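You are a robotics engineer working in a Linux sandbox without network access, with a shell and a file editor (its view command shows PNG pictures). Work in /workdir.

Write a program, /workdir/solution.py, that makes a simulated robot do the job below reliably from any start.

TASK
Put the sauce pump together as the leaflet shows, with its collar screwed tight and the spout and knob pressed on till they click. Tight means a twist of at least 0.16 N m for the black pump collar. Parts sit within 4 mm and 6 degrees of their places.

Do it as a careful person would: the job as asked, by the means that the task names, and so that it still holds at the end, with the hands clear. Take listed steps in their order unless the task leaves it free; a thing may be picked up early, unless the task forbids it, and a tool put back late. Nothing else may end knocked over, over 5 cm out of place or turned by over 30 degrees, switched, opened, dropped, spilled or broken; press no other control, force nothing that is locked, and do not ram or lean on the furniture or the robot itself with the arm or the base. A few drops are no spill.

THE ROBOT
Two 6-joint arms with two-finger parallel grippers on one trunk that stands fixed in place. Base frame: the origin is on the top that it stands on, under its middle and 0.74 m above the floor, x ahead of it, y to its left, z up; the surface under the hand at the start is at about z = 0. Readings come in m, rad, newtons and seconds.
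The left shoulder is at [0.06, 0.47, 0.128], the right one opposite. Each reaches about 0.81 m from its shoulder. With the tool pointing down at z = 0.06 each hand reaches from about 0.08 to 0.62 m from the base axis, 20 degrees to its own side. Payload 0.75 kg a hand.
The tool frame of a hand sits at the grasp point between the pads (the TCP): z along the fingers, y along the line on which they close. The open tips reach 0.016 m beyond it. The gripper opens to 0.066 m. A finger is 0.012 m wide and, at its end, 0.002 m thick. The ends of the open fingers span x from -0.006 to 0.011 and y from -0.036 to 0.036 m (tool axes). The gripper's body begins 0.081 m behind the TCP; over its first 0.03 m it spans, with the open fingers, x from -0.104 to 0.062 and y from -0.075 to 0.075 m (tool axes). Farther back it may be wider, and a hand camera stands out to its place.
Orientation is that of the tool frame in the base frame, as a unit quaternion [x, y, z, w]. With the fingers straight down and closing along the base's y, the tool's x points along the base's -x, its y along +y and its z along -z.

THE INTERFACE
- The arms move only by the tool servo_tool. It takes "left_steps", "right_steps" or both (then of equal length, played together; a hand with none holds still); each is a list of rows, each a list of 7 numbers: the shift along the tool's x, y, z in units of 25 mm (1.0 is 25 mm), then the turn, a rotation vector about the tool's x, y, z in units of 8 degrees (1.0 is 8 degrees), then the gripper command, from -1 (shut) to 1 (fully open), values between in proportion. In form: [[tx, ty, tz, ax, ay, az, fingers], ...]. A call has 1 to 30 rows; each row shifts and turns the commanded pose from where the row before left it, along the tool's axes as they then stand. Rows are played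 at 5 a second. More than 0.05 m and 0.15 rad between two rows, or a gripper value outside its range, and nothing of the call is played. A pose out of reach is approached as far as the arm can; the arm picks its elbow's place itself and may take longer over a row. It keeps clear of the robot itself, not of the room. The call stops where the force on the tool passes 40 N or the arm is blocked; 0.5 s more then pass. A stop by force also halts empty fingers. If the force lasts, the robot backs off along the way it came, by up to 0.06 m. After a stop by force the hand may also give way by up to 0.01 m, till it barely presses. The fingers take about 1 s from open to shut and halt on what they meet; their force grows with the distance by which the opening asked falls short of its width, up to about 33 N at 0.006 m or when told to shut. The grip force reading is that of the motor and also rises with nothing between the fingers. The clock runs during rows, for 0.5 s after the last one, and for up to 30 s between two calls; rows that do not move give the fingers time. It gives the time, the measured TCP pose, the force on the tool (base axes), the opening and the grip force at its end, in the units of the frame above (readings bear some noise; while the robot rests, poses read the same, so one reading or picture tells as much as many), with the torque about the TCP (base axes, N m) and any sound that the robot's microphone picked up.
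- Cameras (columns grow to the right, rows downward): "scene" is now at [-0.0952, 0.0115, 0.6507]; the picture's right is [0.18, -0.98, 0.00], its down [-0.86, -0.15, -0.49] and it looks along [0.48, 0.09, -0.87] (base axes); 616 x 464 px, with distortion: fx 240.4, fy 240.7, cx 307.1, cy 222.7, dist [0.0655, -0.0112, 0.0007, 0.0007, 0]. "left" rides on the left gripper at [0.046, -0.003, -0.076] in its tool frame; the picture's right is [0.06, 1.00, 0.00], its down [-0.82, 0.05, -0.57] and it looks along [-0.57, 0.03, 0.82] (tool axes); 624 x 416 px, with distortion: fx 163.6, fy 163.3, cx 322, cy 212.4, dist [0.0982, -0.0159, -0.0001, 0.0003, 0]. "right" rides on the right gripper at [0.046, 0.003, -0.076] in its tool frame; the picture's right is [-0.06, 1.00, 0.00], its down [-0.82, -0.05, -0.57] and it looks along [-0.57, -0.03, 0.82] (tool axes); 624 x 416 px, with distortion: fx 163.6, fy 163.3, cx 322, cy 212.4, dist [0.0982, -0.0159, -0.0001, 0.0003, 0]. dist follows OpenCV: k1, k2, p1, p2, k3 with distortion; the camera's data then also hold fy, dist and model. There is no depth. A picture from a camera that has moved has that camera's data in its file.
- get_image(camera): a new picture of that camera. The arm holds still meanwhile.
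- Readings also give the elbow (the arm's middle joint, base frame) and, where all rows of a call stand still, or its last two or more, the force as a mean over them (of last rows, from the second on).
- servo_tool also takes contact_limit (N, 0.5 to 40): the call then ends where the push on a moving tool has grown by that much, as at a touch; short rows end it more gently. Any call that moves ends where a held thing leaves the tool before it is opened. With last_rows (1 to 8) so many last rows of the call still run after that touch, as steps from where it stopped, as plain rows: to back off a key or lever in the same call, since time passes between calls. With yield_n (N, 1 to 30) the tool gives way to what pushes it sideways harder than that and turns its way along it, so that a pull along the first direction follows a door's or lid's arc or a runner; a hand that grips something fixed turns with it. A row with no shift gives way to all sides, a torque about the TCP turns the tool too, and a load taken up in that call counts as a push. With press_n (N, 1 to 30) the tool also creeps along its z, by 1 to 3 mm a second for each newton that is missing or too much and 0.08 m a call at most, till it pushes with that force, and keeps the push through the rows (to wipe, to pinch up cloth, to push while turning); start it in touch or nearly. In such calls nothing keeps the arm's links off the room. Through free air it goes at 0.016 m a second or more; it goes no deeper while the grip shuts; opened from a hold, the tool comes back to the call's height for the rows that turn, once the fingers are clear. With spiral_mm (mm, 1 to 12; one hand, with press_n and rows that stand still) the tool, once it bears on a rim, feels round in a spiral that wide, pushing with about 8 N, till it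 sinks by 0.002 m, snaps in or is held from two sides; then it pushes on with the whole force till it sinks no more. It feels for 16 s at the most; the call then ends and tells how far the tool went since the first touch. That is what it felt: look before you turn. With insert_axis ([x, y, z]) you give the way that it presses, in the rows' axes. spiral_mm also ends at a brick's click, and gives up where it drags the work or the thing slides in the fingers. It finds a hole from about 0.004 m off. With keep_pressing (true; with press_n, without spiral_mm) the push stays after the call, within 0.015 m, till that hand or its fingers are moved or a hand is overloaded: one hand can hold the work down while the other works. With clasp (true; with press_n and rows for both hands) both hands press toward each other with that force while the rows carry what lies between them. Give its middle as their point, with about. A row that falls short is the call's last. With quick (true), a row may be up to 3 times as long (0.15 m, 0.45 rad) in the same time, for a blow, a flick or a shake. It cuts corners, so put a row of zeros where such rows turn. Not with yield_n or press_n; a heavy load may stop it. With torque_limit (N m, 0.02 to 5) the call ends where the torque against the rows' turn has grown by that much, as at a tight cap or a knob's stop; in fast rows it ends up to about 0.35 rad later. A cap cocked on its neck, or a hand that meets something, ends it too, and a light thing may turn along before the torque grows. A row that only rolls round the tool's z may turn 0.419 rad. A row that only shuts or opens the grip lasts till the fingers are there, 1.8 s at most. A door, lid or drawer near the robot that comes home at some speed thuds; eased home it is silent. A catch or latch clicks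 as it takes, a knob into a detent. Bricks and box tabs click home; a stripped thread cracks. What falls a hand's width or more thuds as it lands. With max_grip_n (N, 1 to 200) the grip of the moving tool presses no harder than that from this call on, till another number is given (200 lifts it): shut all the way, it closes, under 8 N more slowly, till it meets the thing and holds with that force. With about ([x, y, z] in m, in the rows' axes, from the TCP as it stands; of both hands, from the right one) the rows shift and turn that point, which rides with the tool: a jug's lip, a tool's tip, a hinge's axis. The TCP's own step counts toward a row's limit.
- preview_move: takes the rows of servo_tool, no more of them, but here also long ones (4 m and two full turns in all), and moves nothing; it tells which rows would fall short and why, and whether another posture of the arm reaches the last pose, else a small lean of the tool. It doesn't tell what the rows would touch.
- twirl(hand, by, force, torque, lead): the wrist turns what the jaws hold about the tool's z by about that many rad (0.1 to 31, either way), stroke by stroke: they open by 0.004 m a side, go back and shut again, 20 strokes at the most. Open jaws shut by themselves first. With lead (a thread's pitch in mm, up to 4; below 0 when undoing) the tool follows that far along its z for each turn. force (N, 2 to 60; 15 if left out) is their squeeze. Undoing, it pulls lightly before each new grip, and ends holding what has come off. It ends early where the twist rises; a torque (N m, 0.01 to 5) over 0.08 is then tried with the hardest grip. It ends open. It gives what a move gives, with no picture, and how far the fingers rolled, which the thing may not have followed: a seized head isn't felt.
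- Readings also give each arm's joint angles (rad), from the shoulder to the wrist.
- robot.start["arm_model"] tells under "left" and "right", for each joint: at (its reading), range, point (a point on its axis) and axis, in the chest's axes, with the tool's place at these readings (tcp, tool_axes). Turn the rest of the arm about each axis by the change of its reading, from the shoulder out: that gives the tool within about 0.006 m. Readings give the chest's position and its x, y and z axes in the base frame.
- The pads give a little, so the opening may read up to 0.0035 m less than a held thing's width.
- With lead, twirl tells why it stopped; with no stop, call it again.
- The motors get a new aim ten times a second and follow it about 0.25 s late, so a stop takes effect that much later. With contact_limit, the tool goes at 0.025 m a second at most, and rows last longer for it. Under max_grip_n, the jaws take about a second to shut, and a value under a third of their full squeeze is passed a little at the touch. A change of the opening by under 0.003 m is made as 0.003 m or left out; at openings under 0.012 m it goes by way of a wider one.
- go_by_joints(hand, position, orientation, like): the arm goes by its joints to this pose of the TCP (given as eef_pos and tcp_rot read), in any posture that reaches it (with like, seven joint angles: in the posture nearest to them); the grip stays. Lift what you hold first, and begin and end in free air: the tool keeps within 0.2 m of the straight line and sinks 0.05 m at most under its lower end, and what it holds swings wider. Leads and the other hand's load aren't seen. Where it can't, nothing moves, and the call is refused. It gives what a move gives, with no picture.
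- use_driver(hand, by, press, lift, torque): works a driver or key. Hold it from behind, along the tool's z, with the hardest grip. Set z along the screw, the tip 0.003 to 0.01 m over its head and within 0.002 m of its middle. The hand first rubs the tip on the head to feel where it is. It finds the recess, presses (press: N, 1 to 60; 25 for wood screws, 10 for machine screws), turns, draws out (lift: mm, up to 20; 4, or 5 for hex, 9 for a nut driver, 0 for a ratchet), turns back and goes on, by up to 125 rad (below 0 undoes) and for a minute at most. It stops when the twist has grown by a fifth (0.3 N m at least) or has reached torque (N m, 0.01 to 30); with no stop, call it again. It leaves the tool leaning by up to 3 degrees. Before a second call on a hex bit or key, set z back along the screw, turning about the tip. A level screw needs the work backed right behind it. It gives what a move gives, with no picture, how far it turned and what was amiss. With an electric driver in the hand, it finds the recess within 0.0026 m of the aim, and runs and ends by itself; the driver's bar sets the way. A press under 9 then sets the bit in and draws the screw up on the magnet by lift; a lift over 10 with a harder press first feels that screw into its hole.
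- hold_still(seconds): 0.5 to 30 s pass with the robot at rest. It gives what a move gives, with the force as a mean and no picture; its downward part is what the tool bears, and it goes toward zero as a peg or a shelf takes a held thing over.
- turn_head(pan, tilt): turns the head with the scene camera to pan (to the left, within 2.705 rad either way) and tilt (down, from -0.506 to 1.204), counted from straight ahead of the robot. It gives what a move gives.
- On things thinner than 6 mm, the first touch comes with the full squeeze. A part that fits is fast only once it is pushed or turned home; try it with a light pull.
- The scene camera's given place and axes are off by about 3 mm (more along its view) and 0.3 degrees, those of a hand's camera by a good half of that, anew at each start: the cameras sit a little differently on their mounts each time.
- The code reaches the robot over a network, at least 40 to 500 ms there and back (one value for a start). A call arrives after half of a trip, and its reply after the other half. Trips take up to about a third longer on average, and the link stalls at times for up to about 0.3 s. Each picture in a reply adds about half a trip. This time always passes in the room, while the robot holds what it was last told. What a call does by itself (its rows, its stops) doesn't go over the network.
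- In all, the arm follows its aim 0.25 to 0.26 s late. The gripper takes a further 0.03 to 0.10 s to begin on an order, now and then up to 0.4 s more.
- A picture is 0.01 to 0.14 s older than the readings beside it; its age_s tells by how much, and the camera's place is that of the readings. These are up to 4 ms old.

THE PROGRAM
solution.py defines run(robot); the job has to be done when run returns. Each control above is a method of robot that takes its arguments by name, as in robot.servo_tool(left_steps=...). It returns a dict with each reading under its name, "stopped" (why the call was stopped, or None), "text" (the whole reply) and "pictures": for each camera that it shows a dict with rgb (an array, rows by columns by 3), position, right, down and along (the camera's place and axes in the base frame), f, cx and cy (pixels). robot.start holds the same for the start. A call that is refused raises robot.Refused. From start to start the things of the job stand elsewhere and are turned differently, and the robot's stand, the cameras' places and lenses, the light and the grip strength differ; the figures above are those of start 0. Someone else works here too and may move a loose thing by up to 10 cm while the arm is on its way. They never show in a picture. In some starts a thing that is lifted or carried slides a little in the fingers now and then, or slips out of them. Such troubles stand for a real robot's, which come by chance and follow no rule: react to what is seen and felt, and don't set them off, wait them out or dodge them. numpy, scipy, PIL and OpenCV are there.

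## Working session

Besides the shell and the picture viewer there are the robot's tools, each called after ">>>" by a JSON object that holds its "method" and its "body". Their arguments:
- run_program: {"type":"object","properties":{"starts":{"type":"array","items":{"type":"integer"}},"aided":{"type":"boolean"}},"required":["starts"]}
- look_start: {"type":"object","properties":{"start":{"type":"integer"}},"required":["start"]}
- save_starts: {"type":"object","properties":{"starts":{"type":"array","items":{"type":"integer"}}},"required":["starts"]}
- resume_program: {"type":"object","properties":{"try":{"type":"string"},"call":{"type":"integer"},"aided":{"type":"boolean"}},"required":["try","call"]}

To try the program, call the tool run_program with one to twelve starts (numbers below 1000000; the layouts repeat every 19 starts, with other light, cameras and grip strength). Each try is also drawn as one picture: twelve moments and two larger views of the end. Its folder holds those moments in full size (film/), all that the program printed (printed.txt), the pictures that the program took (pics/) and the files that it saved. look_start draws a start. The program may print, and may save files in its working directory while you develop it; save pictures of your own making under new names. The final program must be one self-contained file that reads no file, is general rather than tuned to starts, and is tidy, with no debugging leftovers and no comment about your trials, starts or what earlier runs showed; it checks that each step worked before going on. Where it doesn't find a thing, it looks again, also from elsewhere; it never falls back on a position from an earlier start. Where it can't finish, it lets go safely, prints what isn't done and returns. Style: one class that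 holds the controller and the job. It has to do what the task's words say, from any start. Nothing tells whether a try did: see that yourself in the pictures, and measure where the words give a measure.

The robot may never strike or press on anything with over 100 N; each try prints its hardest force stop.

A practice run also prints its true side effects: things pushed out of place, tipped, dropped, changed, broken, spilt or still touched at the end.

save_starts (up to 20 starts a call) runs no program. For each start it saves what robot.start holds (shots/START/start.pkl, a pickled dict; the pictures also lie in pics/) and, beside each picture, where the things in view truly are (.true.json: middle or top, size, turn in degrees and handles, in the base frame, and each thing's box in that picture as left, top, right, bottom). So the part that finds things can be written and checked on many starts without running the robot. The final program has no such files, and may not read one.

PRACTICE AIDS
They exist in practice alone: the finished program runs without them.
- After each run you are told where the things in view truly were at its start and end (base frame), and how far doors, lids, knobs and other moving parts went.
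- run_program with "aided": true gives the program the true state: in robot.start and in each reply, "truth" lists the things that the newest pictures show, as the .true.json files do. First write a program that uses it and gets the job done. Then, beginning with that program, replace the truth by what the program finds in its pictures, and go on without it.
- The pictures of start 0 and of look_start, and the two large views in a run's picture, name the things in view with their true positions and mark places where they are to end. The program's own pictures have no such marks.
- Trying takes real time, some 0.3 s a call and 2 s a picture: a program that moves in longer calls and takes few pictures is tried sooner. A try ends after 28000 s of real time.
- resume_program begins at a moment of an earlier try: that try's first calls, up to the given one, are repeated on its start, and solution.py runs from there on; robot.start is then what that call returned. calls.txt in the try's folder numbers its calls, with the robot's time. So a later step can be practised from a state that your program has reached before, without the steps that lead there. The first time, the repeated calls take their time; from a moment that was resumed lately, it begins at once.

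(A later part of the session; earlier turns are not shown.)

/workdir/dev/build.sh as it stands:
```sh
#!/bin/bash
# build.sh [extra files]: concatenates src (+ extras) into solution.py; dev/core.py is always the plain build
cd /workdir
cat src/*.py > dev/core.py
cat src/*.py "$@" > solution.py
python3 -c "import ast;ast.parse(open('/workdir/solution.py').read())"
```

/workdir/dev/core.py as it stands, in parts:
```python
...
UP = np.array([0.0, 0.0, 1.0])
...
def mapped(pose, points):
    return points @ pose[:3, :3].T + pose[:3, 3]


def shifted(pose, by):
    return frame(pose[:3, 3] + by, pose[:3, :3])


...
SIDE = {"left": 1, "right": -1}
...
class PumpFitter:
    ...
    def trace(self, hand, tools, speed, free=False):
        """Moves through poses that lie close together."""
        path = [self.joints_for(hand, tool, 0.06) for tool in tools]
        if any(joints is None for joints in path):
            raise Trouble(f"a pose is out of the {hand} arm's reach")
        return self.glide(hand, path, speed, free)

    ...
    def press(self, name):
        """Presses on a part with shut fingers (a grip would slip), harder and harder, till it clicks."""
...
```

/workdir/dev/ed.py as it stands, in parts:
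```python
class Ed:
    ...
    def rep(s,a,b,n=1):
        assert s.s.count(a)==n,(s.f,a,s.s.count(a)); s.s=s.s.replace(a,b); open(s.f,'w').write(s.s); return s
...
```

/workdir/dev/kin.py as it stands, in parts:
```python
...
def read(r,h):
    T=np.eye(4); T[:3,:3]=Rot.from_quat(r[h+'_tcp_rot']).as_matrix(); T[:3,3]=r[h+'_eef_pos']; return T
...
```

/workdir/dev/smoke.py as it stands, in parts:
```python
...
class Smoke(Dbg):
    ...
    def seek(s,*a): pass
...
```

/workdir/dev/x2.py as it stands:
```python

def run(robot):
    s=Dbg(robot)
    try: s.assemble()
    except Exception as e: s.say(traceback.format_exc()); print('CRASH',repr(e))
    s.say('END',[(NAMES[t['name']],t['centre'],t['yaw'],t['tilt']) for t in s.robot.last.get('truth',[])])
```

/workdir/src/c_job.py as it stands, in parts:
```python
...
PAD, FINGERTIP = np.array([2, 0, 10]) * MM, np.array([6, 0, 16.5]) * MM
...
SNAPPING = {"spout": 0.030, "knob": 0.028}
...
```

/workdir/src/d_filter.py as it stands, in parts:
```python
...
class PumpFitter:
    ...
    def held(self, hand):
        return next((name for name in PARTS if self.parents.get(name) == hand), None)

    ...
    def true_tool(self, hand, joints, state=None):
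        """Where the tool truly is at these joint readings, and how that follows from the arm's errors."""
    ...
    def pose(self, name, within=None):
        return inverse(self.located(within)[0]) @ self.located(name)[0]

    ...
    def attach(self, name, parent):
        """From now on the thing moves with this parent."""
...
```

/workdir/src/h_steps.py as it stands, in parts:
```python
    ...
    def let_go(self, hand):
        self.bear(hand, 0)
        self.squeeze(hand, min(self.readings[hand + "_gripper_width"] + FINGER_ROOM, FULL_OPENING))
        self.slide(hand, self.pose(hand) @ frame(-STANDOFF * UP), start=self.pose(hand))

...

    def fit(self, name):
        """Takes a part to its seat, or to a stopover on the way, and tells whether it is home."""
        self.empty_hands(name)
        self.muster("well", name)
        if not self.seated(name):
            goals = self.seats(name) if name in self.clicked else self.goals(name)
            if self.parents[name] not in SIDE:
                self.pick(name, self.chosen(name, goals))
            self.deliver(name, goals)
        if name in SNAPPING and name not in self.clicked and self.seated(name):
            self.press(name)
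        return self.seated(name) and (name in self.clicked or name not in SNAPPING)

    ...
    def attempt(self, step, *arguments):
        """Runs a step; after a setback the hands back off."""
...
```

```bash
cd /workdir && cat src/f_motion.py src/g_plan.py
```

```text
    # ----------------------------------------------------------------------------------- motion

    def play(self, hand, aims):
        """Sends the motors' aim through these poses, five a second."""
        rows = []
        for aim in aims:
            step = untwist(inverse(self.aims[hand]) @ aim) / spread(25, 8)
            rows.append([*step.tolist(), float(2 * self.grips[hand] / FULL_OPENING - 1)])
            self.aims[hand] = aim
        for first in range(0, len(rows), 30):
            reply = self.note(self.robot.servo_tool(**{hand + "_steps": rows[first:first + 30]}))
            if reply["stopped"] or "out of reach" in reply["text"]:
                self.lose_aim(hand)
            if reply["stopped"]:
                break
        return reply

    def aim_for(self, hand, joints, force=None):
        """The aim that holds the joints at these angles against sag and friction, pressing down with a force (N).
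        The friction turns round wherever a joint's way does."""
        wish = joints + self.trims[hand]
        if force is None:
            self.ways[hand] = np.clip(self.ways[hand] + (wish - self.wishes[hand]) / 0.0015, -1, 1)
        self.wishes[hand] = wish
        return chain(hand, wish + servo_offset(hand, joints, self.load(hand) - (force or 0) / 9.81, self.ways[hand]))[0]

    def lose_aim(self, hand):
        """After the robot has moved the aim by itself, it is known only roughly."""
        self.astray.add(hand)
        self.ways[hand][:] = self.trims[hand][:] = 0
        self.wishes[hand] = self.joints[hand]
        self.aims[hand] = self.aim_for(hand, self.joints[hand])

    def regain_aim(self, hand):
        """Sets the aim outright, where the tool hangs in free air."""
        self.lose_aim(hand)
        aim = self.aims[hand]
        self.note(self.robot.go_by_joints(hand=hand, position=aim[:3, 3].tolist(),
                                          orientation=Rotation.from_matrix(aim[:3, :3]).as_quat().tolist(),
                                          like=np.insert(self.joints[hand], 2, 0).tolist()))
        self.astray.discard(hand)

    def glide(self, hand, path, speed, free=True):
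        """Moves through joint angles, aiming ahead by the sag and friction. In free air, what is missed trims the aim."""
        path = np.array(path)
        tools = [chain(hand, joints)[0] for joints in path]
        steps = np.array([untwist(inverse(a) @ b) for a, b in zip(tools, tools[1:])])
        turning = min(0.45, 4.5 * speed)
        times = np.r_[0, np.cumsum(np.max([np.linalg.norm(steps[:, :3], axis=1) / speed,
                                           np.linalg.norm(steps[:, 3:], axis=1) / turning,
                                           np.abs(np.diff(path, axis=0)).max(1) / 0.6], axis=0))]
        shares = np.linspace(0, 1, int(5 * times[-1]) + 3)
        shares = (shares - np.sin(2 * np.pi * shares) / (4 * np.pi)) * times[-1]
        path = np.array([np.interp(shares, times, column) for column in path.T]).T
        aims = [self.aim_for(hand, joints) for joints in path[1:]]
        reply = self.play(hand, aims + aims[-1:])
        if free and (reply["stopped"] or np.linalg.norm((tools[-1] - self.read_pose(hand))[:3, 3]) > 0.018):
            self.lose_aim(hand)
            raise Trouble(f"the {hand} arm was held up on its way")
        if free:
            self.trims[hand] += np.clip(path[-1] - self.joints[hand], -0.02, 0.02)
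        return reply

    def straight(self, hand, start, end):
        """Joint angles along a straight move of the tool, or None where it leaves the arm's reach."""
        step = untwist(inverse(start) @ end)
        count = int(max(np.linalg.norm(step[:3]) / 0.01, np.linalg.norm(step[3:]) / 0.08)) + 2
        path = [self.joints_for(hand, start @ twist(step * share), 0.04) for share in np.linspace(0, 1, count)]
        if any(joints is None for joints in path) or np.abs(np.diff(path, axis=0)).max() > 0.5:
            return None
        return path

    def slide(self, hand, tool, speed=0.04, start=None):
        """Moves the tool straight to a pose; through free air, unless it goes on from an earlier goal (start)."""
        path = self.straight(hand, self.pose(hand) if start is None else start, tool)
        if path is None:
            raise Trouble(f"a pose is out of the {hand} arm's reach")
        return self.glide(hand, path, speed, start is None)

    def steer(self, hand, tool):
        """Trims the aim by a share of what the tool lies off this pose."""
        joints = self.joints_for(hand, tool, 0.1)
        if joints is not None:
            self.trims[hand] += 0.45 * np.clip(joints - self.joints[hand], -0.01, 0.01)

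    def stir(self, hand, tool, part, radius, wiggle):
        """Moves a part that bears on a rim round in a level spiral, turning it to and fro, till it drops in."""
        top = self.pose(hand)[2, 3]
        for half in range(6):
            angles = (half + np.linspace(0, 1, 13)) * np.pi
            moves = [frame(radius * angle / (6 * np.pi) * turn(2, angle)[:, 0], turn(2, wiggle * np.sin(2.5 * angle)))
                     for angle in angles]
            tools = [frame(part[:3, 3]) @ move @ frame(-part[:3, 3]) @ tool for move in moves]
            self.trace(hand, tools, 0.007)
            if top - self.pose(hand)[2, 3] > 0.0018:
                break
        self.trace(hand, [tools[-1], tool], 0.007)

    def trace(self, hand, tools, speed, free=False):
        """Moves through poses that lie close together."""
        path = [self.joints_for(hand, tool, 0.06) for tool in tools]
        if any(joints is None for joints in path):
            raise Trouble(f"a pose is out of the {hand} arm's reach")
        return self.glide(hand, path, speed, free)

    def bear(self, hand, force, tool=None):
        """Presses straight down with this force (N), at a pose or where the tool stands."""
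        aim = self.aim_for(hand, self.joints[hand] if tool is None else self.joints_for(hand, tool, 0.1), force)
        return self.play(hand, [between(self.aims[hand], aim, share) for share in (0.25, 0.5, 0.75, 1, 1, 1)])

    def twist_on(self, hand):
        """The twist (N m) against a clockwise turn about the vertical, from the wrist's last motor."""
        axis = self.read_pose(hand)[:3, 2]
        return np.dot(self.readings[hand + "_torque"], axis) / axis[2]

    def room(self, hand, path, opening=None, carried=None, but=()):
        """The least gap between an arm, with what it carries (name, pose in the tool), and the rest, along a path."""
        rows = []
        for joints in path:
            balls = self.balls(hand, joints, opening)
            if carried:
                skin = mapped(self.true_tool(hand, joints)[0] @ carried[1], SHAPES[carried[0]].skin)
                balls = np.vstack([balls, np.c_[skin, np.zeros(len(skin))]])
            rows.append(balls)
        balls = np.vstack(rows)
        gaps = self.gap(balls[:, :3], (*but, carried and carried[0]))
        if None not in but:
            gaps = np.minimum(gaps, balls[:, 2])
        return (gaps - balls[:, 3]).reshape(len(rows), -1).min(1)

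    def travel(self, hand, tool):
        """Goes to a pose by a way that keeps clear of everything."""
        if hand in self.astray:
            self.regain_aim(hand)
        name, start, goal = self.held(hand), self.joints[hand], self.joints_for(hand, tool, 0.04)
        if goal is None:
            raise Trouble(f"a pose is out of the {hand} arm's reach")
        carried = name and (name, self.pose(name, hand))
        opening = max(self.grips[hand], self.readings[hand + "_gripper_width"])
        ends = self.room(hand, [start, goal], opening, carried)

        def raised(pose, by, back):
            return self.straight(hand, pose, shifted(pose, by * UP - back * pose[:3, 2])) if by + back else []

        def ways():
            lifts = [(0, 0), (0.04, 0), (0, 0.04), (0.09, 0), (0.05, 0.05), (0.16, 0), (0.1, 0.08)]
            outs, ins = ([(sum(lift), path) for lift in lifts for path in [raised(pose, *lift)] if path is not None]
                         for pose in (self.pose(hand), tool))
            pairs = sorted(((a + b, out, into[::-1]) for a, out in outs for b, into in ins), key=lambda pair: pair[0])
            for _, out, into in pairs:
                yield [start, *out, *into, goal]
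            for _ in range(150):
                _, out, into = pairs[self.random.integers(len(pairs))]
                via = (start + goal) / 2 + self.random.normal([0, -0.25, 0, 0, -0.1, 0], [0.4, 0.3, 0.3, 0.3, 0.3, 0.6])
                yield [start, *out, np.clip(via, LOWEST, HIGHEST), *into, goal]

        best = (np.inf, None)
        for count, way in enumerate(ways()):
            path = [start] + [joints for a, b in zip(way, way[1:])
                              for joints in np.linspace(a, b, int(np.abs(b - a).max() / 0.05) + 2)[1:]]
            tools = np.array([self.true_tool(hand, joints)[0] for joints in path])
            wanted = np.min([gap - 0.001 + 0.15 * np.linalg.norm((tools - end)[:, :3, 3], axis=1)
                             for gap, end in zip(ends, tools[[0, -1]])], axis=0).clip(None, 0.03)
            shortfall = ((wanted - self.room(hand, path, opening, carried)) / (wanted.clip(0) + 0.004)).max()
            if name:
                # A part that is carried aslant may swing in the fingers.
                leans = [lean_of(tool @ carried[1]) for tool in tools]
                shortfall = max(shortfall, min(0.8, (max(leans) - max(leans[0], leans[-1]) - 10 * DEG) / (25 * DEG)))
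            best = min(best, (shortfall, path), key=lambda pair: pair[0])
            if best[0] < min(0.05 + 0.01 * count, 0.5):
                break
        if best[0] > 0.85:
            raise Trouble(f"no clear way was found for the {hand} arm")
        self.glide(hand, best[1], 0.1 if name else 0.14)

    def squeeze(self, hand, opening):
        """Sets the fingers, and gives the opening that they come to."""
        self.grips[hand] = opening
        self.play(hand, [self.aims[hand]] * 7)
        return self.readings[hand + "_gripper_width"]

    def park(self, hand):
        """Takes a hand out of the way of the other, and out of the scene camera's view."""
        rest = frame((0.26, 0.5 * SIDE[hand], 0.33), pointing(0, 0))
        if np.linalg.norm(self.pose(hand)[:3, 3] - rest[:3, 3]) > 0.05:
            self.travel(hand, rest)

    # --------------------------------------------------------------------------------- planning

    @staticmethod
    def grasp(name, heading, tilt):
        """The tool's pose in a part's frame."""
        return frame(PARTS[name].grip, pointing(heading, tilt)) @ frame(-PAD)

    def reach_cost(self, hand, tool, lift):
        """How awkward it is to work at a pose, to rise from it and to back away from it (inf: impossible)."""
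        costs = []
        for pose in (tool, shifted(tool, lift * UP), tool @ frame(-STANDOFF * UP)):
            joints = self.joints_for(hand, pose)
            if joints is None:
                return np.inf
            near_limits = (1 - np.minimum(joints - LOWEST, HIGHEST - joints) / [0.3, 0.3, 0.4, 0.5, 0.3, 0.3]).clip(0)
            costs.append((near_limits ** 2).sum() + joints ** 2 @ [0, 0, 0, 0.2, 0, 0.02])
        return max(costs)

    def crowding_cost(self, hand, tool, lift, name, pose, own):
        """How near the arm comes to other things when it works on a part at this pose (inf: it would touch)."""
        opening, carried = PARTS[name].opening, (name, inverse(tool) @ pose)
        path = [self.joints_for(hand, shifted(tool, by * UP)) for by in (0, lift / 2, lift)]
        path += [self.joints_for(hand, tool @ frame(-by * UP)) for by in (STANDOFF / 2, STANDOFF)]
        if any(joints is None for joints in path) or self.room(hand, path, opening, but=[name]).min() < -0.001:
            return np.inf
        gap = min(self.room(hand, path, opening, but=[name, *own, None]).min(),
                  self.room(hand, path[2:3], opening, carried, but=[*own, None])[0] + 0.01)
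        return 2 * max(0, 1 - gap / 0.03) ** 2

    @staticmethod
    def fits_hand(name, grasp):
        """Whether the fingers can shut in this grasp with nothing but their pads meeting the part."""
        balls = np.vstack([hand_balls(grasp, opening) for opening in (PARTS[name].opening, PARTS[name].width + 0.004)])
        return np.all(clearance(SHAPES[name], balls[:, :3]) > balls[:, 3] - 0.0005)

    def placing(self, name, hand, grasp, goals):
        """The best of the goals for a part in this grasp. A round part may be spun at will."""
        anchors = [(goal, goal.anchor @ frame(axes=turn(2, spin))) for goal in goals
                   for spin in ([0] if SHAPES[name].period else HEADINGS)]
        bases = {goal.base: self.pose(goal.base) for goal in goals}
        options = [(self.reach_cost(hand, bases[goal.base] @ anchor @ grasp, goal.gates[0] + HOVER) + goal.cost, goal, anchor)
                   for goal, anchor in anchors]
        best = Bag(cost=np.inf)
        for cost, goal, anchor in sorted(options, key=lambda option: option[0]):
            if cost < best.cost:
                pose = bases[goal.base] @ anchor
                cost += self.crowding_cost(hand, pose @ grasp, goal.gates[0] + HOVER, name, pose,
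                                           self.family("well") if goal.base else [])
            if cost < best.cost:
                best = Bag(**{**vars(goal), "cost": cost, "anchor": anchor, "hand": hand})
        return best

    def plan(self, name, goals, start=None):
        """The best hand and grasp to take a part to one of the goals; or, if it is held, the best goal."""
        spec, parent = PARTS[name], self.parents[name] if start is None else None
        if parent in SIDE:
            return self.placing(name, parent, self.pose(parent, name), goals)
        start = self.pose(name) if start is None else start
        lift, own = spec.gates[0] + HOVER if parent == spec.base else spec.lift, self.family(self.root(parent)) if parent else []
        options = [(self.reach_cost(hand, start @ grasp, lift) + spec.veer(heading)
                    + 3 * (tilt - spec.tilt) ** 2, hand, heading, tilt, grasp)
                   for heading in HEADINGS for tilt in TILTS for grasp in [self.grasp(name, heading, tilt)]
                   if self.fits_hand(name, grasp) for hand in SIDE]
        best, placings = Bag(cost=np.inf), {}
        for cost, hand, heading, tilt, grasp in sorted(options, key=lambda option: option[0]):
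            key = (hand, tilt, heading * SHAPES[name].period)
            if cost < best.cost and key not in placings:
                placings[key] = self.placing(name, hand, grasp, goals).cost
            cost += placings.get(key, 0)
            if cost < best.cost:
                cost += self.crowding_cost(hand, start @ grasp, lift, name, start, own)
            if cost < best.cost:
                best = Bag(cost=cost, hand=hand, grasp=grasp, lift=lift, tilt=tilt, heading=heading)
        return best

    def touch(self, name):
        """The hand that can best press on a part's top with its fingertips, and its pose in the part's frame."""
        pose = self.pose(name)
        options = [(self.reach_cost(hand, pose @ touch, HOVER) + 3 * (tilt - 15 * DEG) ** 2
                    + 0.1 * np.linalg.norm(untwist(inverse(self.pose(hand)) @ pose @ touch)), hand, touch)
                   for heading in HEADINGS for tilt in TILTS[1:6] for hand in SIDE
                   for touch in [frame(SNAPPING[name] * UP, pointing(heading, tilt)) @ frame(-FINGERTIP)]]
        for cost, hand, touch in sorted(options, key=lambda option: option[0]):
            if cost + self.crowding_cost(hand, pose @ touch, HOVER, name, pose, self.family("well")) < np.inf:
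                return hand, touch
        raise Trouble(f"neither hand can press on the {name}")

    def stroke(self):
        """The hand and the run of grasps that turn the collar clockwise best."""
        pose, best = self.pose("collar"), (-np.inf, None, None)
        for hand in SIDE:
            for tilt in np.arange(0, 31, 6) * DEG:
                run = []
                for heading in np.arange(540, 0, -15) * DEG:
                    tool = pose @ self.grasp("collar", heading, tilt)
                    cost = self.reach_cost(hand, tool, 0) + 0.5 * tilt
                    if cost < np.inf:
                        cost += self.crowding_cost(hand, tool, 0, "collar", pose, self.family("well"))
                    joints = self.joints_for(hand, tool)
                    if cost == np.inf or run and np.abs(joints - run[-1][2]).max() > 0.5:
                        run = []
                    if cost < np.inf:
                        run = run[-14:] + [(heading, cost, joints)]
                    for first in range(len(run) - 2):
                        merit = np.log(run[first][0] - heading) - 2 * max(cost for _, cost, _ in run[first:])
                        if merit > best[0]:
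                            best = (merit, hand, [self.grasp("collar", angle, tilt)
                                                  for angle in np.arange(run[first][0], heading - DEG, -STROKE_STEP)])
        if best[1] is None:
            raise Trouble("neither hand can turn the collar")
        return best[1:]

    def seats(self, name):
        """Where a part belongs. The well takes the body either way round."""
        spec = PARTS[name]
        return [Bag(base=spec.base, anchor=frame(axes=turn(2, yaw)) @ spec.seat, gates=spec.gates, cost=0)
                for yaw in ((0, np.pi) if name == "body" else (0,))]

    def later_cost(self, anchor):
        """How awkward the later steps will be, if the body goes into the well this way round."""
        saved = self.snapshot()
        self.put("body", "well", anchor, spread(0, 0))
        barrel = mapped(self.pose("body"), PARTS["body"].grip)
        cost = 10 * max(0, min(np.linalg.norm((barrel - place)[:2]) for place in SHOULDER.values()) - 0.48)
        for name, spec in list(PARTS.items())[1:]:
            if name in self.known():
                cost += min(self.plan(name, self.seats(name)).cost, 2 * AWKWARD)
            self.put(name, spec.base, spec.seat, spread(0, 0))
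        self.restore(saved)
        return cost

    def stopovers(self, name):
        """Free places on the table where a part can be set down."""
        spots = np.mgrid[0.14:0.4:0.02, -0.3:0.31:0.02, :1].reshape(3, -1).T
        goals = []
        for yaw in np.arange(0, SHAPES[name].period + 1e-3, np.pi / 4)[:8]:
            skin = SHAPES[name].skin @ turn(2, yaw).T
            free = spots[self.gap((spots[:, None] + skin).reshape(-1, 3), [name]).reshape(len(spots), -1).min(1) > 0.035]
            for centre in (self.pose(name)[:3, 3], (0.2, 0, 0)) if len(free) else ():
                anchor = frame(free[np.argmin(np.linalg.norm(free - centre, axis=1))], turn(2, yaw))
                goals.append(Bag(base=None, anchor=anchor, gates=[0.004], cost=0))
        return goals

    def goals(self, name):
        """The seats of a part, and also stopovers if the direct way is awkward."""
        seats = self.seats(name)
        if name == "body":
            later = [self.later_cost(seat.anchor) for seat in seats]
            for seat, cost in zip(seats, later):
                seat.cost = cost - min(later)
        stopovers = self.stopovers(name) if self.plan(name, seats).cost > AWKWARD else []
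        for goal in stopovers:
            goal.cost = self.plan(name, seats, goal.anchor).cost + 0.7 * AWKWARD
        return seats + stopovers

    def chosen(self, name, goals):
        way = self.plan(name, goals)
        if way.cost == np.inf:
            raise Trouble(f"neither hand can take the {name} to its place")
        return way
```

```bash
cd /workdir && cat dev/dbg.py dev/tools.py dev/smoke.py dev/sum.sh
```

```text
import functools, traceback
class Tap:
    """passes calls on to the robot and logs them"""
    def __init__(s,robot): s.r=robot; s.start=robot.start; s.Refused=robot.Refused; s.n=0; s.f=open('log.txt','w'); s.truth={}; s.depth=0; s.t=0
    def say(s,*a): print('%3d %5.0f %s'%(s.n,s.t,' '*s.depth),*a,file=s.f,flush=True)
    def __getattr__(s,k):
        def call(**kw):
            o=getattr(s.r,k)(**kw); s.n+=1; s.t=o.get('time_s',s.t); s.last=o
            extra=[l for l in o.get('text','').split('\n') if l.strip() and not l.startswith(('left_','right_','time_s','chest','head pan')) and 'joints allow' not in l]
            if k!='get_image' and (o.get('stopped') or extra): s.say('>>',k,o.get('stopped'),' / '.join(extra)[:500])
            return o
        return call
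def brief(a):
    if isinstance(a,(str,int)): return str(a)
    if isinstance(a,float): return '%.4g'%a
    if isinstance(a,np.ndarray) and a.shape==(4,4): return '[%s y%.0f l%.1f]'%(' '.join('%.1f'%v for v in a[:3,3]/MM),yaw_of(a)/DEG,lean_of(a)/DEG)
    if isinstance(a,Bag): return '{'+' '.join('%s=%s'%(k,brief(v/DEG if k in('tilt','heading') else v)) for k,v in vars(a).items() if k in('cost','hand','tilt','heading'))+'}'
    if a is None or isinstance(a,(bool,np.bool_)): return str(a)
    return '.'
QUIET=set('listen seated judged refitted attempt empty_hands home support seat_of jostle chosen review snapshot restore placing steer read_pose note follow held load known family true_tool joints_for located pose put attach loosened shoot balls in_sight marks projected guesses refined fitted accept hue verdicts sightings gap play aim_for lose_aim straight room grasp reach_cost crowding_cost seats look glide trace bear slide sight seek squeeze root missing twist_on muster close_on'.split())
class Dbg(PumpFitter):
    def __init__(s,robot):
        super().__init__(Tap(robot)); s.say=s.robot.say
    def look(s,camera,*watched):
        before=s.dump(); v=super().look(camera,*watched); n=s.robot.n; tr=s.robot.last.get('truth',[])
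        pickle.dump((before,camera,watched,s.robot.last),open('look%03d.pkl'%n,'wb'))
        cv2.imwrite('o%03d.jpg'%n,overlay(s,v)[:,:,::-1],[1,88])
        e=truth_error(s,tr); ref=e.get('well',np.zeros(5))*[1,1,0,0,0]
        s.say('look',camera,' '.join('%s:%.2f'%kv for kv in v.verdicts.items()),'| err',show({k:a-ref for k,a in e.items() if k in watched and k!='well'}))
        for k in watched:
            p=s.parents.get(k)
            if p in SIDE: s.say('   in hand',k,'grip pt',np.round(mapped(s.pose(k,p),PARTS[k].grip)/MM,1),'axis',np.round(s.pose(k,p)[:3,2],3),'world',brief(s.pose(k)))
            elif p: s.say('   on',p,k,brief(s.pose(k,p)))
        return v
    def dump(s):
        import copy
        return copy.deepcopy({k:({a:b for a,b in v.items() if a not in('pictures','truth')} if k=='readings' else v) for k,v in vars(s).items() if k not in('robot','say')})
    def glide(s,hand,path,speed,free=True):
        r=super().glide(hand,path,speed,free); a=chain(hand,path[-1])[0]; b=s.read_pose(hand)
        s.say('glide' if free else 'push ',hand,'z %.1f'%(s.pose(hand)[2,3]/MM),'err',np.round((b[:3,3]-a[:3,3])/MM,1),'%.1f'%(np.linalg.norm(untwist(inverse(a)@b)[3:])/DEG),'F',np.array(r[hand+'_contact_force']),'w %.1f'%(r[hand+'_gripper_width']/MM),'T %.2f'%s.twist_on(hand)); return r
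    def bear(s,hand,force,tool=None):
        r=super().bear(hand,force,tool); s.say('bear',force,brief(s.pose(hand)),'F',np.array(r[hand+'_contact_force']),'T',np.array(r[hand+'_torque']),'w %.1f'%(r[hand+'_gripper_width']/MM),[(NAMES[t['name']],t['centre'],t['tilt']) for t in r.get('truth',[]) if NAMES[t['name']] in ('plunger',s.step)]); return r
    def play(s,hand,aims):
        r=super().play(hand,aims); pickle.dump((s.robot.n,hand,s.aims[hand],s.joints[hand],r[hand+'_contact_force'],r[hand+'_torque'],s.load(hand),hand in s.astray,s.ways[hand].copy(),s.trims[hand].copy(),s.grips[hand]),open('motor.pkl','ab')); return r
    def squeeze(s,hand,*a,**k):
        w=super().squeeze(hand,*a,**k); s.say('squeeze',hand,*map(brief,a),'-> %.1f'%(w/MM),s.readings[hand+'_gripper_force']); return w
def wrap(name):
    f=getattr(PumpFitter,name)
    def g(s,*a,**k):
        s.say(name,*map(brief,a)); s.robot.depth+=1; t=time.process_time()
        if s.robot.depth<=4 and name not in('plan','sits','later_cost','stopovers','find'): pickle.dump(s.dump(),open('state%03d.pkl'%s.robot.n,'wb'))
        try: r=f(s,*a,**k)
        except Exception as e: s.robot.depth-=1; s.say('!!',name,repr(e)); raise
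        s.robot.depth-=1
        if r is not None: s.say('=',name,brief(r),'%.1fs'%(time.process_time()-t))
        return r
    setattr(Dbg,name,g)
for _n,_f in list(vars(PumpFitter).items()):
    if callable(_f) and not isinstance(_f,staticmethod) and not _n.startswith('_') and _n not in QUIET: wrap(_n)
def resumed(robot,path):
    s=Dbg.__new__(Dbg); d=pickle.load(open(path,'rb')); vars(s).update(d[0] if isinstance(d,tuple) else d); vars(s).setdefault('step',None); s.robot=Tap(robot); s.say=s.robot.say; s.robot.n=int(path[-7:-4]); return s
# ---- practice only
import pickle, time, json
np.set_printoptions(precision=4, suppress=True, linewidth=200)
NAMES={'steel sauce well':'well','pump body':'body','pump lid':'lid','pump plunger':'plunger','black pump collar':'collar','pump spout':'spout','red pump knob':'knob','pump parts holder':'holder','leaflet':'leaflet'}
CENTRE={'well':(0,0,.0475),'body':(0,0,.057),'lid':(0,0,.012),'plunger':(0,0,.072),'collar':(0,0,.01),'spout':(.0375,0,.015),'knob':(0,0,.014),'holder':(0,0,.026),'leaflet':(0,0,.1325)}
def truth_error(s,things,names=None):
    out={}
    for t in things:
        n=NAMES.get(t['name'])
        if n in s.known() and (names is None or n in names):
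            T=s.pose(n); p=SHAPES[n].period
            dy=(yaw_of(T)-t['yaw']*DEG+p/2)%p-p/2 if p else 0
            out[n]=np.r_[(mapped(T,np.array(CENTRE[n]))-t['centre'])/MM,dy/DEG,lean_of(T)/DEG-t['tilt']]
    return out
def show(e): return ' '.join('%s(%s)'%(n,' '.join('%.1f'%a for a in v)) for n,v in e.items())
def overlay(s,view,k=2,names=None):
    im=cv2.resize(view.rgb.astype(np.uint8),None,fx=k,fy=k,interpolation=cv2.INTER_CUBIC)
    names=names or s.known()
    if not names: return im
    m=s.marks(view,names,s.state)
    if len(m.points):
        p=s.projected(view,m,s.state); v=getattr(view,'verdicts',{})
        for u,o in zip(p.places,m.owners):
            q=v.get(names[o]); col=(0,255,255) if q is None else (0,255,0) if q>SURE else (255,0,255)
            cv2.circle(im,tuple(int(a) for a in np.round(((u+.5)*k-.5)*8)),8,col,-1,cv2.LINE_AA,3)
    return im
"""offline control-flow test: perfect arms, no vision. usage: smoke.py LAYOUT.."""
exec(open('/workdir/dev/t4.py').read().split('def one')[0])
exec(open('/workdir/dev/dbg.py').read())
class Sim:
    class Refused(Exception): pass
    def __init__(r): r.start=None; r.turned=0; r.calls=0; r.pics=0; r.q={}; r.rng=np.random.default_rng(); r.k=r.rng.uniform([[.85],[.7]],[[1.15],[1.3]],(2,6)); r.aim={}; r.lat=[]; r.maxF=0
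    def reply(r,**k): r.calls+=1; return {**r.s.readings,'stopped':None,'text':'','heard':None,'time_s':0,**k}
    def step(r,hand,aim,first):
        s=r.s; a=solve(hand,shifted(aim,r.noise),0.5)
        if a is None: return 0
        q0=r.q.get(hand,s.joints[hand]); n=s.held(hand)
        def rest(F):
            lo,hi=(a-r.k[0]*servo_offset(hand,q0,s.load(hand)-F/9.81,0)-r.k[1]*(servo_offset(hand,q0,s.load(hand),w)-servo_offset(hand,q0,s.load(hand),0)) for w in (1,-1))
            return np.clip(q0,lo,hi)
        F=0; q=rest(0)
        if n:
            inhand=s.pose(n,hand); seat=s.pose(PARTS[n].base)@PARTS[n].seat
            P=s.true_tool(hand,q)[0]@inhand; floor=seat[2,3] if np.hypot(*(P-seat)[:2,3])<.01 else 0
            if floor and first:
                h=P[2,3]-floor
                if h<PARTS[n].gates[0]+.004: r.lat.append(np.hypot(*(P-seat)[:2,3]))
            while (s.true_tool(hand,q)[0]@inhand)[2,3]<floor and F<60: F+=1; q=rest(F)
        elif s.step in SNAPPING and s.parents.get(s.step)==PARTS[s.step].base and s.grips[hand]==0:
            top=mapped(s.pose(s.step),SNAPPING[s.step]*UP); tip=lambda: mapped(s.true_tool(hand,q)[0],FINGERTIP)
            while np.hypot(*(tip()-top)[:2])<.008 and tip()[2]<top[2] and F<60: F+=1; q=rest(F)
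            if F>24: r.out['heard']='snap'
        r.q[hand]=q; r.maxF=max(r.maxF,F); return F
    def to(r,hand,aims,grip=None):
        s=r.s; out=r.out={}; r.noise=r.rng.normal(0,.0005,3); n=s.held(hand)
        for k,aim in enumerate(aims): F=r.step(hand,aim,k==len(aims)-1)
        q=r.q[hand]
        w=s.readings[hand+'_gripper_width']; T=np.zeros(3)
        if grip is not None:
            w=(grip+1)/2*FULL_OPENING
            if w==0 and n: w=PARTS[n].width
            elif w==0:
                pad=mapped(s.true_tool(hand,q)[0],PAD)
                near=[m for m in PARTS if m in s.known() and np.linalg.norm(mapped(s.pose(m),PARTS[m].grip)-pad)<.012]
                w=PARTS[near[0]].width if near else 0
                if near==['collar'] and not n:
                    r.turned+=abs(wrapped(yaw_of(chain(hand,q)[0]@np.diag([1,-1,-1,1]))-yaw_of(s.read_pose(hand)@np.diag([1,-1,-1,1])))); T[2]=.5*(r.turned>20)
        P=chain(hand,q)[0]
        return {**out,hand+'_eef_pos':P[:3,3],hand+'_tcp_rot':Rotation.from_matrix(P[:3,:3]).as_quat(),hand+'_joint angles':np.insert(q,2,0),hand+'_contact_force':[0,0,F],hand+'_torque':T,hand+'_gripper_width':w}
    def servo_tool(r,**k):
        (key,rows),=k.items(); hand=key[:-6]
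        assert np.linalg.norm(np.array(rows)[:,:3],axis=1).max()<2 and np.linalg.norm(np.array(rows)[:,3:6],axis=1).max()<1.07 and abs(rows[0][6])<=1,rows
        aims=[]
        for row in rows: r.aim[hand]=r.aim[hand]@twist(np.array(row[:6])*spread(25,8)); aims.append(r.aim[hand])
        return r.reply(**r.to(hand,aims,rows[-1][6]))
    def go_by_joints(r,hand,**k): r.aim[hand]=r.s.aims[hand]; return r.reply(**r.to(hand,[r.aim[hand]]))
    def turn_head(r,**k): return r.reply()
class Smoke(Dbg):
    def look(s,camera,*w):
        s.robot.r.pics+=1; return Bag(verdicts=dict.fromkeys(s.known(),.8),shares=dict.fromkeys(s.known(),10))
    def seek(s,*a): pass
    def dump(s): return 0
def one(L):
    d='/tmp/smoke%d'%L; os.makedirs(d,exist_ok=True); os.chdir(d); t=time.time()
    s=Smoke.__new__(Smoke); vars(s).update(pickle.load(open('/workdir/dev/f%d.pkl'%L,'rb'))); r=Sim(); r.s=s; s.robot=Tap(r); s.say=s.robot.say
    for k,v in vars(PumpFitter(Fake(pickle.load(open('/workdir/'+RUNS[L]+'/survey.pkl','rb'))[0]))).items(): vars(s).setdefault(k,v)
    s.astray=set(SIDE); s.assemble(); return L,r.calls,r.pics,'%.0fs'%(time.time()-t),'lat',np.round(np.percentile(r.lat,[50,90,100])*1e3,1),'F',r.maxF,'stirs',open('log.txt').read().count('stir ')
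if __name__=='__main__':
    from multiprocessing import Pool
    with Pool(2) as p:
        for o in p.imap(one,[int(a) for a in sys.argv[1:]] or range(19)): print(o,flush=True)
#!/bin/bash
for d in "$@"; do echo "== $d"; grep '>>\|!!\|= find False\|pick \|END\|stir\|= sits False' $d/log.txt | grep -v '!! fit\|!! assemble\|!! approach\|!! pick\|!! deliver' | sed 's/  */ /g; s/\[[-0-9. yl]*\] \[[-0-9. yl]*\]//; s/servo_tool None //' | cut -c1-${W:-150}; done
```

```bash
cd /workdir && dev/build.sh dev/tools.py dev/dbg.py dev/x2.py && timeout 500 python3 dev/smoke.py 5 9; grep -n "press\|bear" /tmp/smoke5/log.txt | tail -40
```

```text
(5, 319, 81, '13s', 'lat', array([0.6, 1.3, 2.4]), 'F', 40, 'stirs', 0)
(9, 353, 108, '20s', 'lat', array([0.7, 1.7, 2.5]), 'F', 52, 'stirs', 0)
The pump is assembled.
109: 50     0      bear 0 [137.9 49.5 113.9 y-99 l164.4] F [0 0 0] T [0. 0. 0.] w 29.6 [('body', [0.317, 0.197, 0.057], 0), ('plunger', [0.292, -0.205, 0.078], 0)]
164: 79     0      bear 0 [138.8 49.8 113.8 y-100 l172.4] F [0 0 0] T [0. 0. 0.] w 29.6 [('lid', [0.052, 0.288, 0.012], 0), ('plunger', [0.292, -0.205, 0.078], 0)]
235:125     0      bear 0 [138.6 50.5 155.6 y81 l156.9] F [0 0 0] T [0. 0. 0.] w 11.0 [('plunger', [0.292, -0.205, 0.078], 0)]
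294:160     0      bear 0 [139.3 50.0 135.9 y81 l164.8] F [0 0 0] T [0. 0. 0.] w 40.0 [('plunger', [0.292, -0.205, 0.078], 0), ('collar', [0.084, -0.199, 0.01], 0)]
411:271     0     bear 0 [136.7 46.3 132.6 y-76 l179.7] F [0 0 0] T [0.  0.  0.5] w 40.0 [('plunger', [0.292, -0.205, 0.078], 0)]
458:295     0      bear 0 [198.0 45.9 161.5 y133 l163.2] F [ 0  0 22] T [0. 0. 0.] w 0.0 [('plunger', [0.292, -0.205, 0.078], 0), ('spout', [0.327, -0.285, 0.05], 1)]
501:316     0      bear 0 [139.7 53.0 204.6 y81 l154.4] F [ 0  0 13] T [0. 0. 0.] w 0.0 [('plunger', [0.292, -0.205, 0.078], 0), ('knob', [0.167, -0.326, 0.014], 0)]
```

```bash
cd /workdir && sed -i "s/and s.grips\[hand\]==0:/and s.grips[hand]==0 and s.readings[hand+'_gripper_width']<0.004 and abs(mapped(s.true_tool(hand,q)[0],FINGERTIP)[2]-mapped(s.pose(s.step),SNAPPING[s.step]*UP)[2])<.012 and s.pressing:/" dev/smoke.py && python3 - <<'E'
p='/workdir/dev/smoke.py'; t=open(p).read()
t=t.replace("    def seek(s,*a): pass\n","    def seek(s,*a): pass\n    pressing=False\n    def press(s,n):\n        s.pressing=True\n        try: return super().press(n)\n        finally: s.pressing=False\n")
t=t.replace(" and abs(mapped(s.true_tool(hand,q)[0],FINGERTIP)[2]-mapped(s.pose(s.step),SNAPPING[s.step]*UP)[2])<.012","")
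open(p,'w').write(t)
E
timeout 500 python3 dev/smoke.py 5 9; grep -n "press\|bear\|touch" /tmp/smoke5/log.txt | tail -30 | cut -c1-150
```

```text
(5, 340, 87, '14s', 'lat', array([0.6, 1.1, 2. ]), 'F', 26, 'stirs', 0)
(9, 375, 111, '21s', 'lat', array([0.8, 1.5, 2. ]), 'F', 30, 'stirs', 0)
The pump is assembled.
111: 52     0      bear 0 [139.0 52.2 115.9 y-98 l165.1] F [0 0 0] T [0. 0. 0.] w 29.6 [('body', [0.317, 0.197, 0.057], 0), ('plunger', [0.292, -0.205
167: 82     0      bear 0 [139.4 48.7 114.1 y-98 l172.0] F [0 0 0] T [0. 0. 0.] w 29.6 [('lid', [0.052, 0.288, 0.012], 0), ('plunger', [0.292, -0.205,
235:125     0      bear 0 [139.5 50.4 154.0 y81 l157.2] F [0 0 0] T [0. 0. 0.] w 11.0 [('plunger', [0.292, -0.205, 0.078], 0)]
290:156     0      bear 0 [139.4 50.4 140.8 y80 l164.7] F [0 0 0] T [0. 0. 0.] w 40.0 [('plunger', [0.292, -0.205, 0.078], 0), ('collar', [0.084, -0.1
407:267     0     bear 0 [137.8 48.3 133.3 y-119 l180.0] F [0 0 0] T [0.  0.  0.5] w 40.0 [('plunger', [0.292, -0.205, 0.078], 0)]
450:287     0      bear 0 [200.3 41.7 136.0 y153 l164.9] F [0 0 0] T [0. 0. 0.] w 18.0 [('plunger', [0.292, -0.205, 0.078], 0), ('spout', [0.327, -0.2
455:289     0    press spout
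456:289     0     touch spout
457:289     0     = touch . 0.2s
464:294     0     bear 6 [199.4 42.2 161.6 y140 l165.1] F [0 0 6] T [0. 0. 0.] w 0.0 [('plunger', [0.292, -0.205, 0.078], 0), ('spout', [0.327, -0.285
465:295     0     bear 10 [198.6 43.1 161.5 y139 l165.0] F [ 0  0 15] T [0. 0. 0.] w 0.0 [('plunger', [0.292, -0.205, 0.078], 0), ('spout', [0.327, -0
466:296     0     bear 14 [198.3 43.1 161.7 y139 l164.9] F [ 0  0 21] T [0. 0. 0.] w 0.0 [('plunger', [0.292, -0.205, 0.078], 0), ('spout', [0.327, -0
467:297     0     bear 18 [200.2 42.2 161.6 y139 l164.9] F [ 0  0 24] T [0. 0. 0.] w 0.0 [('plunger', [0.292, -0.205, 0.078], 0), ('spout', [0.327, -0
468:298     0     bear 0 [200.4 42.3 161.6 y139 l164.9] F [0 0 0] T [0. 0. 0.] w 0.0 [('plunger', [0.292, -0.205, 0.078], 0), ('spout', [0.327, -0.285
517:324     0      bear 0 [140.0 51.2 185.2 y79 l156.8] F [0 0 0] T [0. 0. 0.] w 39.0 [('plunger', [0.292, -0.205, 0.078], 0), ('knob', [0.167, -0.326
522:326     0    press knob
523:326     0     touch knob
524:326     0     = touch . 0.2s
531:331     0     bear 6 [139.0 51.2 204.5 y81 l165.0] F [0 0 1] T [0. 0. 0.] w 0.0 [('plunger', [0.292, -0.205, 0.078], 0), ('knob', [0.167, -0.326, 
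532:332     0     bear 10 [140.0 51.2 204.7 y81 l165.0] F [0 0 5] T [0. 0. 0.] w 0.0 [('plunger', [0.292, -0.205, 0.078], 0), ('knob', [0.167, -0.326,
533:333     0     bear 14 [140.1 53.0 204.7 y81 l164.8] F [ 0  0 11] T [0. 0. 0.] w 0.0 [('plunger', [0.292, -0.205, 0.078], 0), ('knob', [0.167, -0.3
534:334     0     bear 18 [139.5 53.1 204.7 y81 l164.8] F [ 0  0 10] T [0. 0. 0.] w 0.0 [('plunger', [0.292, -0.205, 0.078], 0), ('knob', [0.167, -0.3
535:335     0     bear 22 [139.0 53.2 204.7 y81 l164.7] F [ 0  0 23] T [0. 0. 0.] w 0.0 [('plunger', [0.292, -0.205, 0.078], 0), ('knob', [0.167, -0.3
536:336     0     bear 26 [138.3 50.8 204.7 y81 l164.9] F [ 0  0 23] T [0. 0. 0.] w 0.0 [('plunger', [0.292, -0.205, 0.078], 0), ('knob', [0.167, -0.3
537:337     0     bear 0 [139.5 51.2 205.3 y81 l164.7] F [0 0 0] T [0. 0. 0.] w 0.0 [('plunger', [0.292, -0.205, 0.078], 0), ('knob', [0.167, -0.326, 
```

>>> {"method": "resume_program", "body": {"try": "020_start43", "call": 0}}

```text
refused: call: 1 to 533 in that try
```

```bash
cd /workdir && python3 - <<'E'
exec(open('dev/ed.py').read())
Ed('src/h_steps.py').rep('''    def fit(self, name):''','''    def set_down(self, hand):
        """The last resort: lowers a held part till it bears on something, and lets go of it."""
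        if self.held(hand):
            aim = self.pose(hand)
            while (self.pose(hand) - aim)[2, 3] < 0.008:
                self.trace(hand, [aim, aim := shifted(aim, -0.005 * UP)], 0.03)
            self.attach(self.held(hand), None)
            self.let_go(hand)

    def fit(self, name):''').rep('''        for hand in SIDE:
            self.attempt(self.park, hand)
        print(''','''        for hand in SIDE:
            self.attempt(self.set_down, hand)
            self.attempt(self.park, hand)
        print(''')
E
dev/build.sh dev/tools.py dev/dbg.py dev/x2.py && timeout 500 python3 dev/smoke.py 14 15
```

```text
(14, 340, 87, '13s', 'lat', array([0.7, 1.3, 2. ]), 'F', 35, 'stirs', 0)
(15, 335, 85, '13s', 'lat', array([0.6, 1.1, 1.8]), 'F', 26, 'stirs', 0)
The pump is assembled.
The pump is assembled.
```

>>> {"method": "run_program", "body": {"starts": [43,52,53,55,56], "aided": true}}

```text
start 43: the program ran to its end; ended at 833 s after 457 calls; force stops 0; side effects: none; picture: runs/021_start43/film.png
truly, at the start (base frame, m): steel sauce well middle [0.171, 0.046, 0.048], turned 171.0 degrees; pump body middle [0.317, 0.197, 0.057], turned -95.0 degrees; pump lid middle [0.052, 0.288, 0.012], turned -21.0 degrees; pump plunger middle [0.292, -0.205, 0.078], turned -66.0 degrees; black pump collar middle [0.084, -0.199, 0.01], turned 17.0 degrees; pump spout middle [0.327, -0.285, 0.05], turned -66.0 degrees; red pump knob middle [0.167, -0.326, 0.014], turned 2.0 degrees; leaflet middle [0.481, 0.003, 0.133], turned -88.0 degrees; pump parts holder middle [0.304, -0.232, 0.026], turned -66.0 degrees
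truly, at the end (base frame, m): steel sauce well middle [0.171, 0.046, 0.048], turned 171.0 degrees; pump lid middle [0.171, 0.046, 0.1], turned -10.0 degrees; black pump collar middle [0.14, 0.052, 0.122], turned 38.0 degrees; pump spout middle [0.238, 0.034, 0.128], turned -10.0 degrees; red pump knob middle [0.14, 0.052, 0.172], turned -63.0 degrees; pump parts holder middle [0.304, -0.233, 0.026], turned -66.0 degrees
Setback: the knob is not where it was expected
The pump is assembled.

start 52: the program ran to its end; ended at 811 s after 446 calls; force stops 0; side effects: none; picture: runs/021_start52/film.png
truly, at the start (base frame, m): steel sauce well middle [0.217, -0.046, 0.048], turned -67.0 degrees; pump body middle [0.381, 0.079, 0.057], turned 50.0 degrees; pump lid middle [0.224, 0.238, 0.012], turned -89.0 degrees; pump plunger middle [0.443, -0.056, 0.078], turned -72.0 degrees; black pump collar middle [0.356, -0.248, 0.01], turned 152.0 degrees; pump spout middle [0.47, -0.139, 0.05], turned -72.0 degrees; red pump knob middle [0.131, -0.21, 0.014], turned -167.0 degrees; pump parts holder middle [0.452, -0.085, 0.026], turned -72.0 degrees; leaflet middle [0.65, 0.068, 0.133], turned -95.0 degrees
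truly, at the end (base frame, m): steel sauce well middle [0.217, -0.046, 0.048], turned -67.0 degrees; pump body middle [0.217, -0.044, 0.069], turned -68.0 degrees; pump lid middle [0.217, -0.044, 0.1], turned -67.0 degrees; pump plunger middle [0.205, -0.015, 0.098], turned -53.0 degrees; black pump collar middle [0.205, -0.015, 0.122], turned -169.0 degrees; pump spout middle [0.244, -0.107, 0.128], turned -66.0 degrees; red pump knob middle [0.205, -0.015, 0.172], turned -156.0 degrees
The pump is assembled.

start 53: the program ran to its end; ended at 821 s after 451 calls; force stops 0; side effects: none; picture: runs/021_start53/film.png
truly, at the start (base frame, m): steel sauce well middle [0.343, 0.003, 0.048], turned -6.0 degrees; pump body middle [0.429, 0.286, 0.057], turned -41.0 degrees; pump lid middle [0.18, 0.168, 0.012], turned -165.0 degrees; pump plunger middle [0.296, -0.253, 0.078], turned -79.0 degrees; black pump collar middle [0.256, -0.126, 0.01], turned 159.0 degrees; pump spout middle [0.313, -0.339, 0.05], turned -79.0 degrees; red pump knob middle [0.325, -0.145, 0.014], turned -10.0 degrees; pump parts holder middle [0.302, -0.283, 0.026], turned -79.0 degrees; leaflet middle [0.602, -0.019, 0.133], turned -103.0 degrees
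truly, at the end (base frame, m): steel sauce well middle [0.343, 0.002, 0.048], turned -6.0 degrees; pump body middle [0.345, 0.002, 0.069], turned -7.0 degrees; pump lid middle [0.344, 0.002, 0.1], turned -6.0 degrees; pump plunger middle [0.314, 0.006, 0.098], turned -52.0 degrees; black pump collar middle [0.314, 0.006, 0.122], turned -173.0 degrees; pump spout middle [0.412, -0.006, 0.128], turned -6.0 degrees; red pump knob middle [0.314, 0.006, 0.172], turned -21.0 degrees; pump parts holder middle [0.302, -0.283, 0.026], turned -79.0 degrees
The pump is assembled.

start 55: the program ran to its end; ended at 759 s after 437 calls; force stops 0; side effects: none; picture: runs/021_start55/film.png
truly, at the start (base frame, m): steel sauce well middle [0.312, 0.019, 0.048], turned 129.0 degrees; pump body middle [0.432, 0.195, 0.057], turned 94.0 degrees; pump lid middle [0.236, 0.253, 0.012], turned -110.0 degrees; pump plunger middle [0.46, -0.119, 0.078], turned -82.0 degrees; black pump collar middle [0.306, -0.254, 0.01], turned 140.0 degrees; pump spout middle [0.472, -0.205, 0.05], turned -82.0 degrees; red pump knob middle [0.174, -0.007, 0.014], turned -28.0 degrees; pump parts holder middle [0.464, -0.148, 0.026], turned -82.0 degrees; leaflet middle [0.644, -0.066, 0.133], turned -97.0 degrees
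truly, at the end (base frame, m): steel sauce well middle [0.312, 0.019, 0.048], turned 130.0 degrees; pump body middle [0.311, 0.02, 0.069], turned -51.0 degrees; pump lid middle [0.311, 0.019, 0.1], turned -50.0 degrees; pump plunger middle [0.292, 0.044, 0.098], turned -48.0 degrees; black pump collar middle [0.292, 0.044, 0.122], turned 166.0 degrees; pump spout middle [0.355, -0.033, 0.128], turned -50.0 degrees; red pump knob middle [0.292, 0.044, 0.172], turned -41.0 degrees
The pump is assembled.

start 56: the program ran to its end; ended at 774 s after 455 calls; force stops 0; side effects: none; picture: runs/021_start56/film.png
truly, at the start (base frame, m): steel sauce well middle [0.255, -0.006, 0.048], turned -95.0 degrees; pump body middle [0.4, 0.258, 0.057], turned 86.0 degrees; pump lid middle [0.209, 0.231, 0.012], turned 51.0 degrees; pump plunger middle [0.365, -0.19, 0.078], turned -100.0 degrees; black pump collar middle [0.358, -0.05, 0.01], turned 83.0 degrees; pump spout middle [0.35, -0.276, 0.05], turned -100.0 degrees; red pump knob middle [0.47, -0.361, 0.014], turned -20.0 degrees; pump parts holder middle [0.36, -0.219, 0.026], turned -100.0 degrees; leaflet middle [0.597, -0.038, 0.133], turned -87.0 degrees
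truly, at the end (base frame, m): steel sauce well middle [0.255, -0.006, 0.048], turned -95.0 degrees; pump body middle [0.256, -0.004, 0.069], turned -97.0 degrees; pump lid middle [0.255, -0.005, 0.1], turned -95.0 degrees; pump plunger middle [0.259, 0.026, 0.098], turned -68.0 degrees; black pump collar middle [0.259, 0.026, 0.122], turned -23.0 degrees; pump spout middle [0.247, -0.072, 0.128], turned -97.0 degrees; red pump knob middle [0.259, 0.026, 0.172], turned 14.0 degrees; pump parts holder middle [0.361, -0.219, 0.026], turned -100.0 degrees
Setback: the body has slid in the fingers
Setback: the knob is not where it was expected
The pump is assembled.
```

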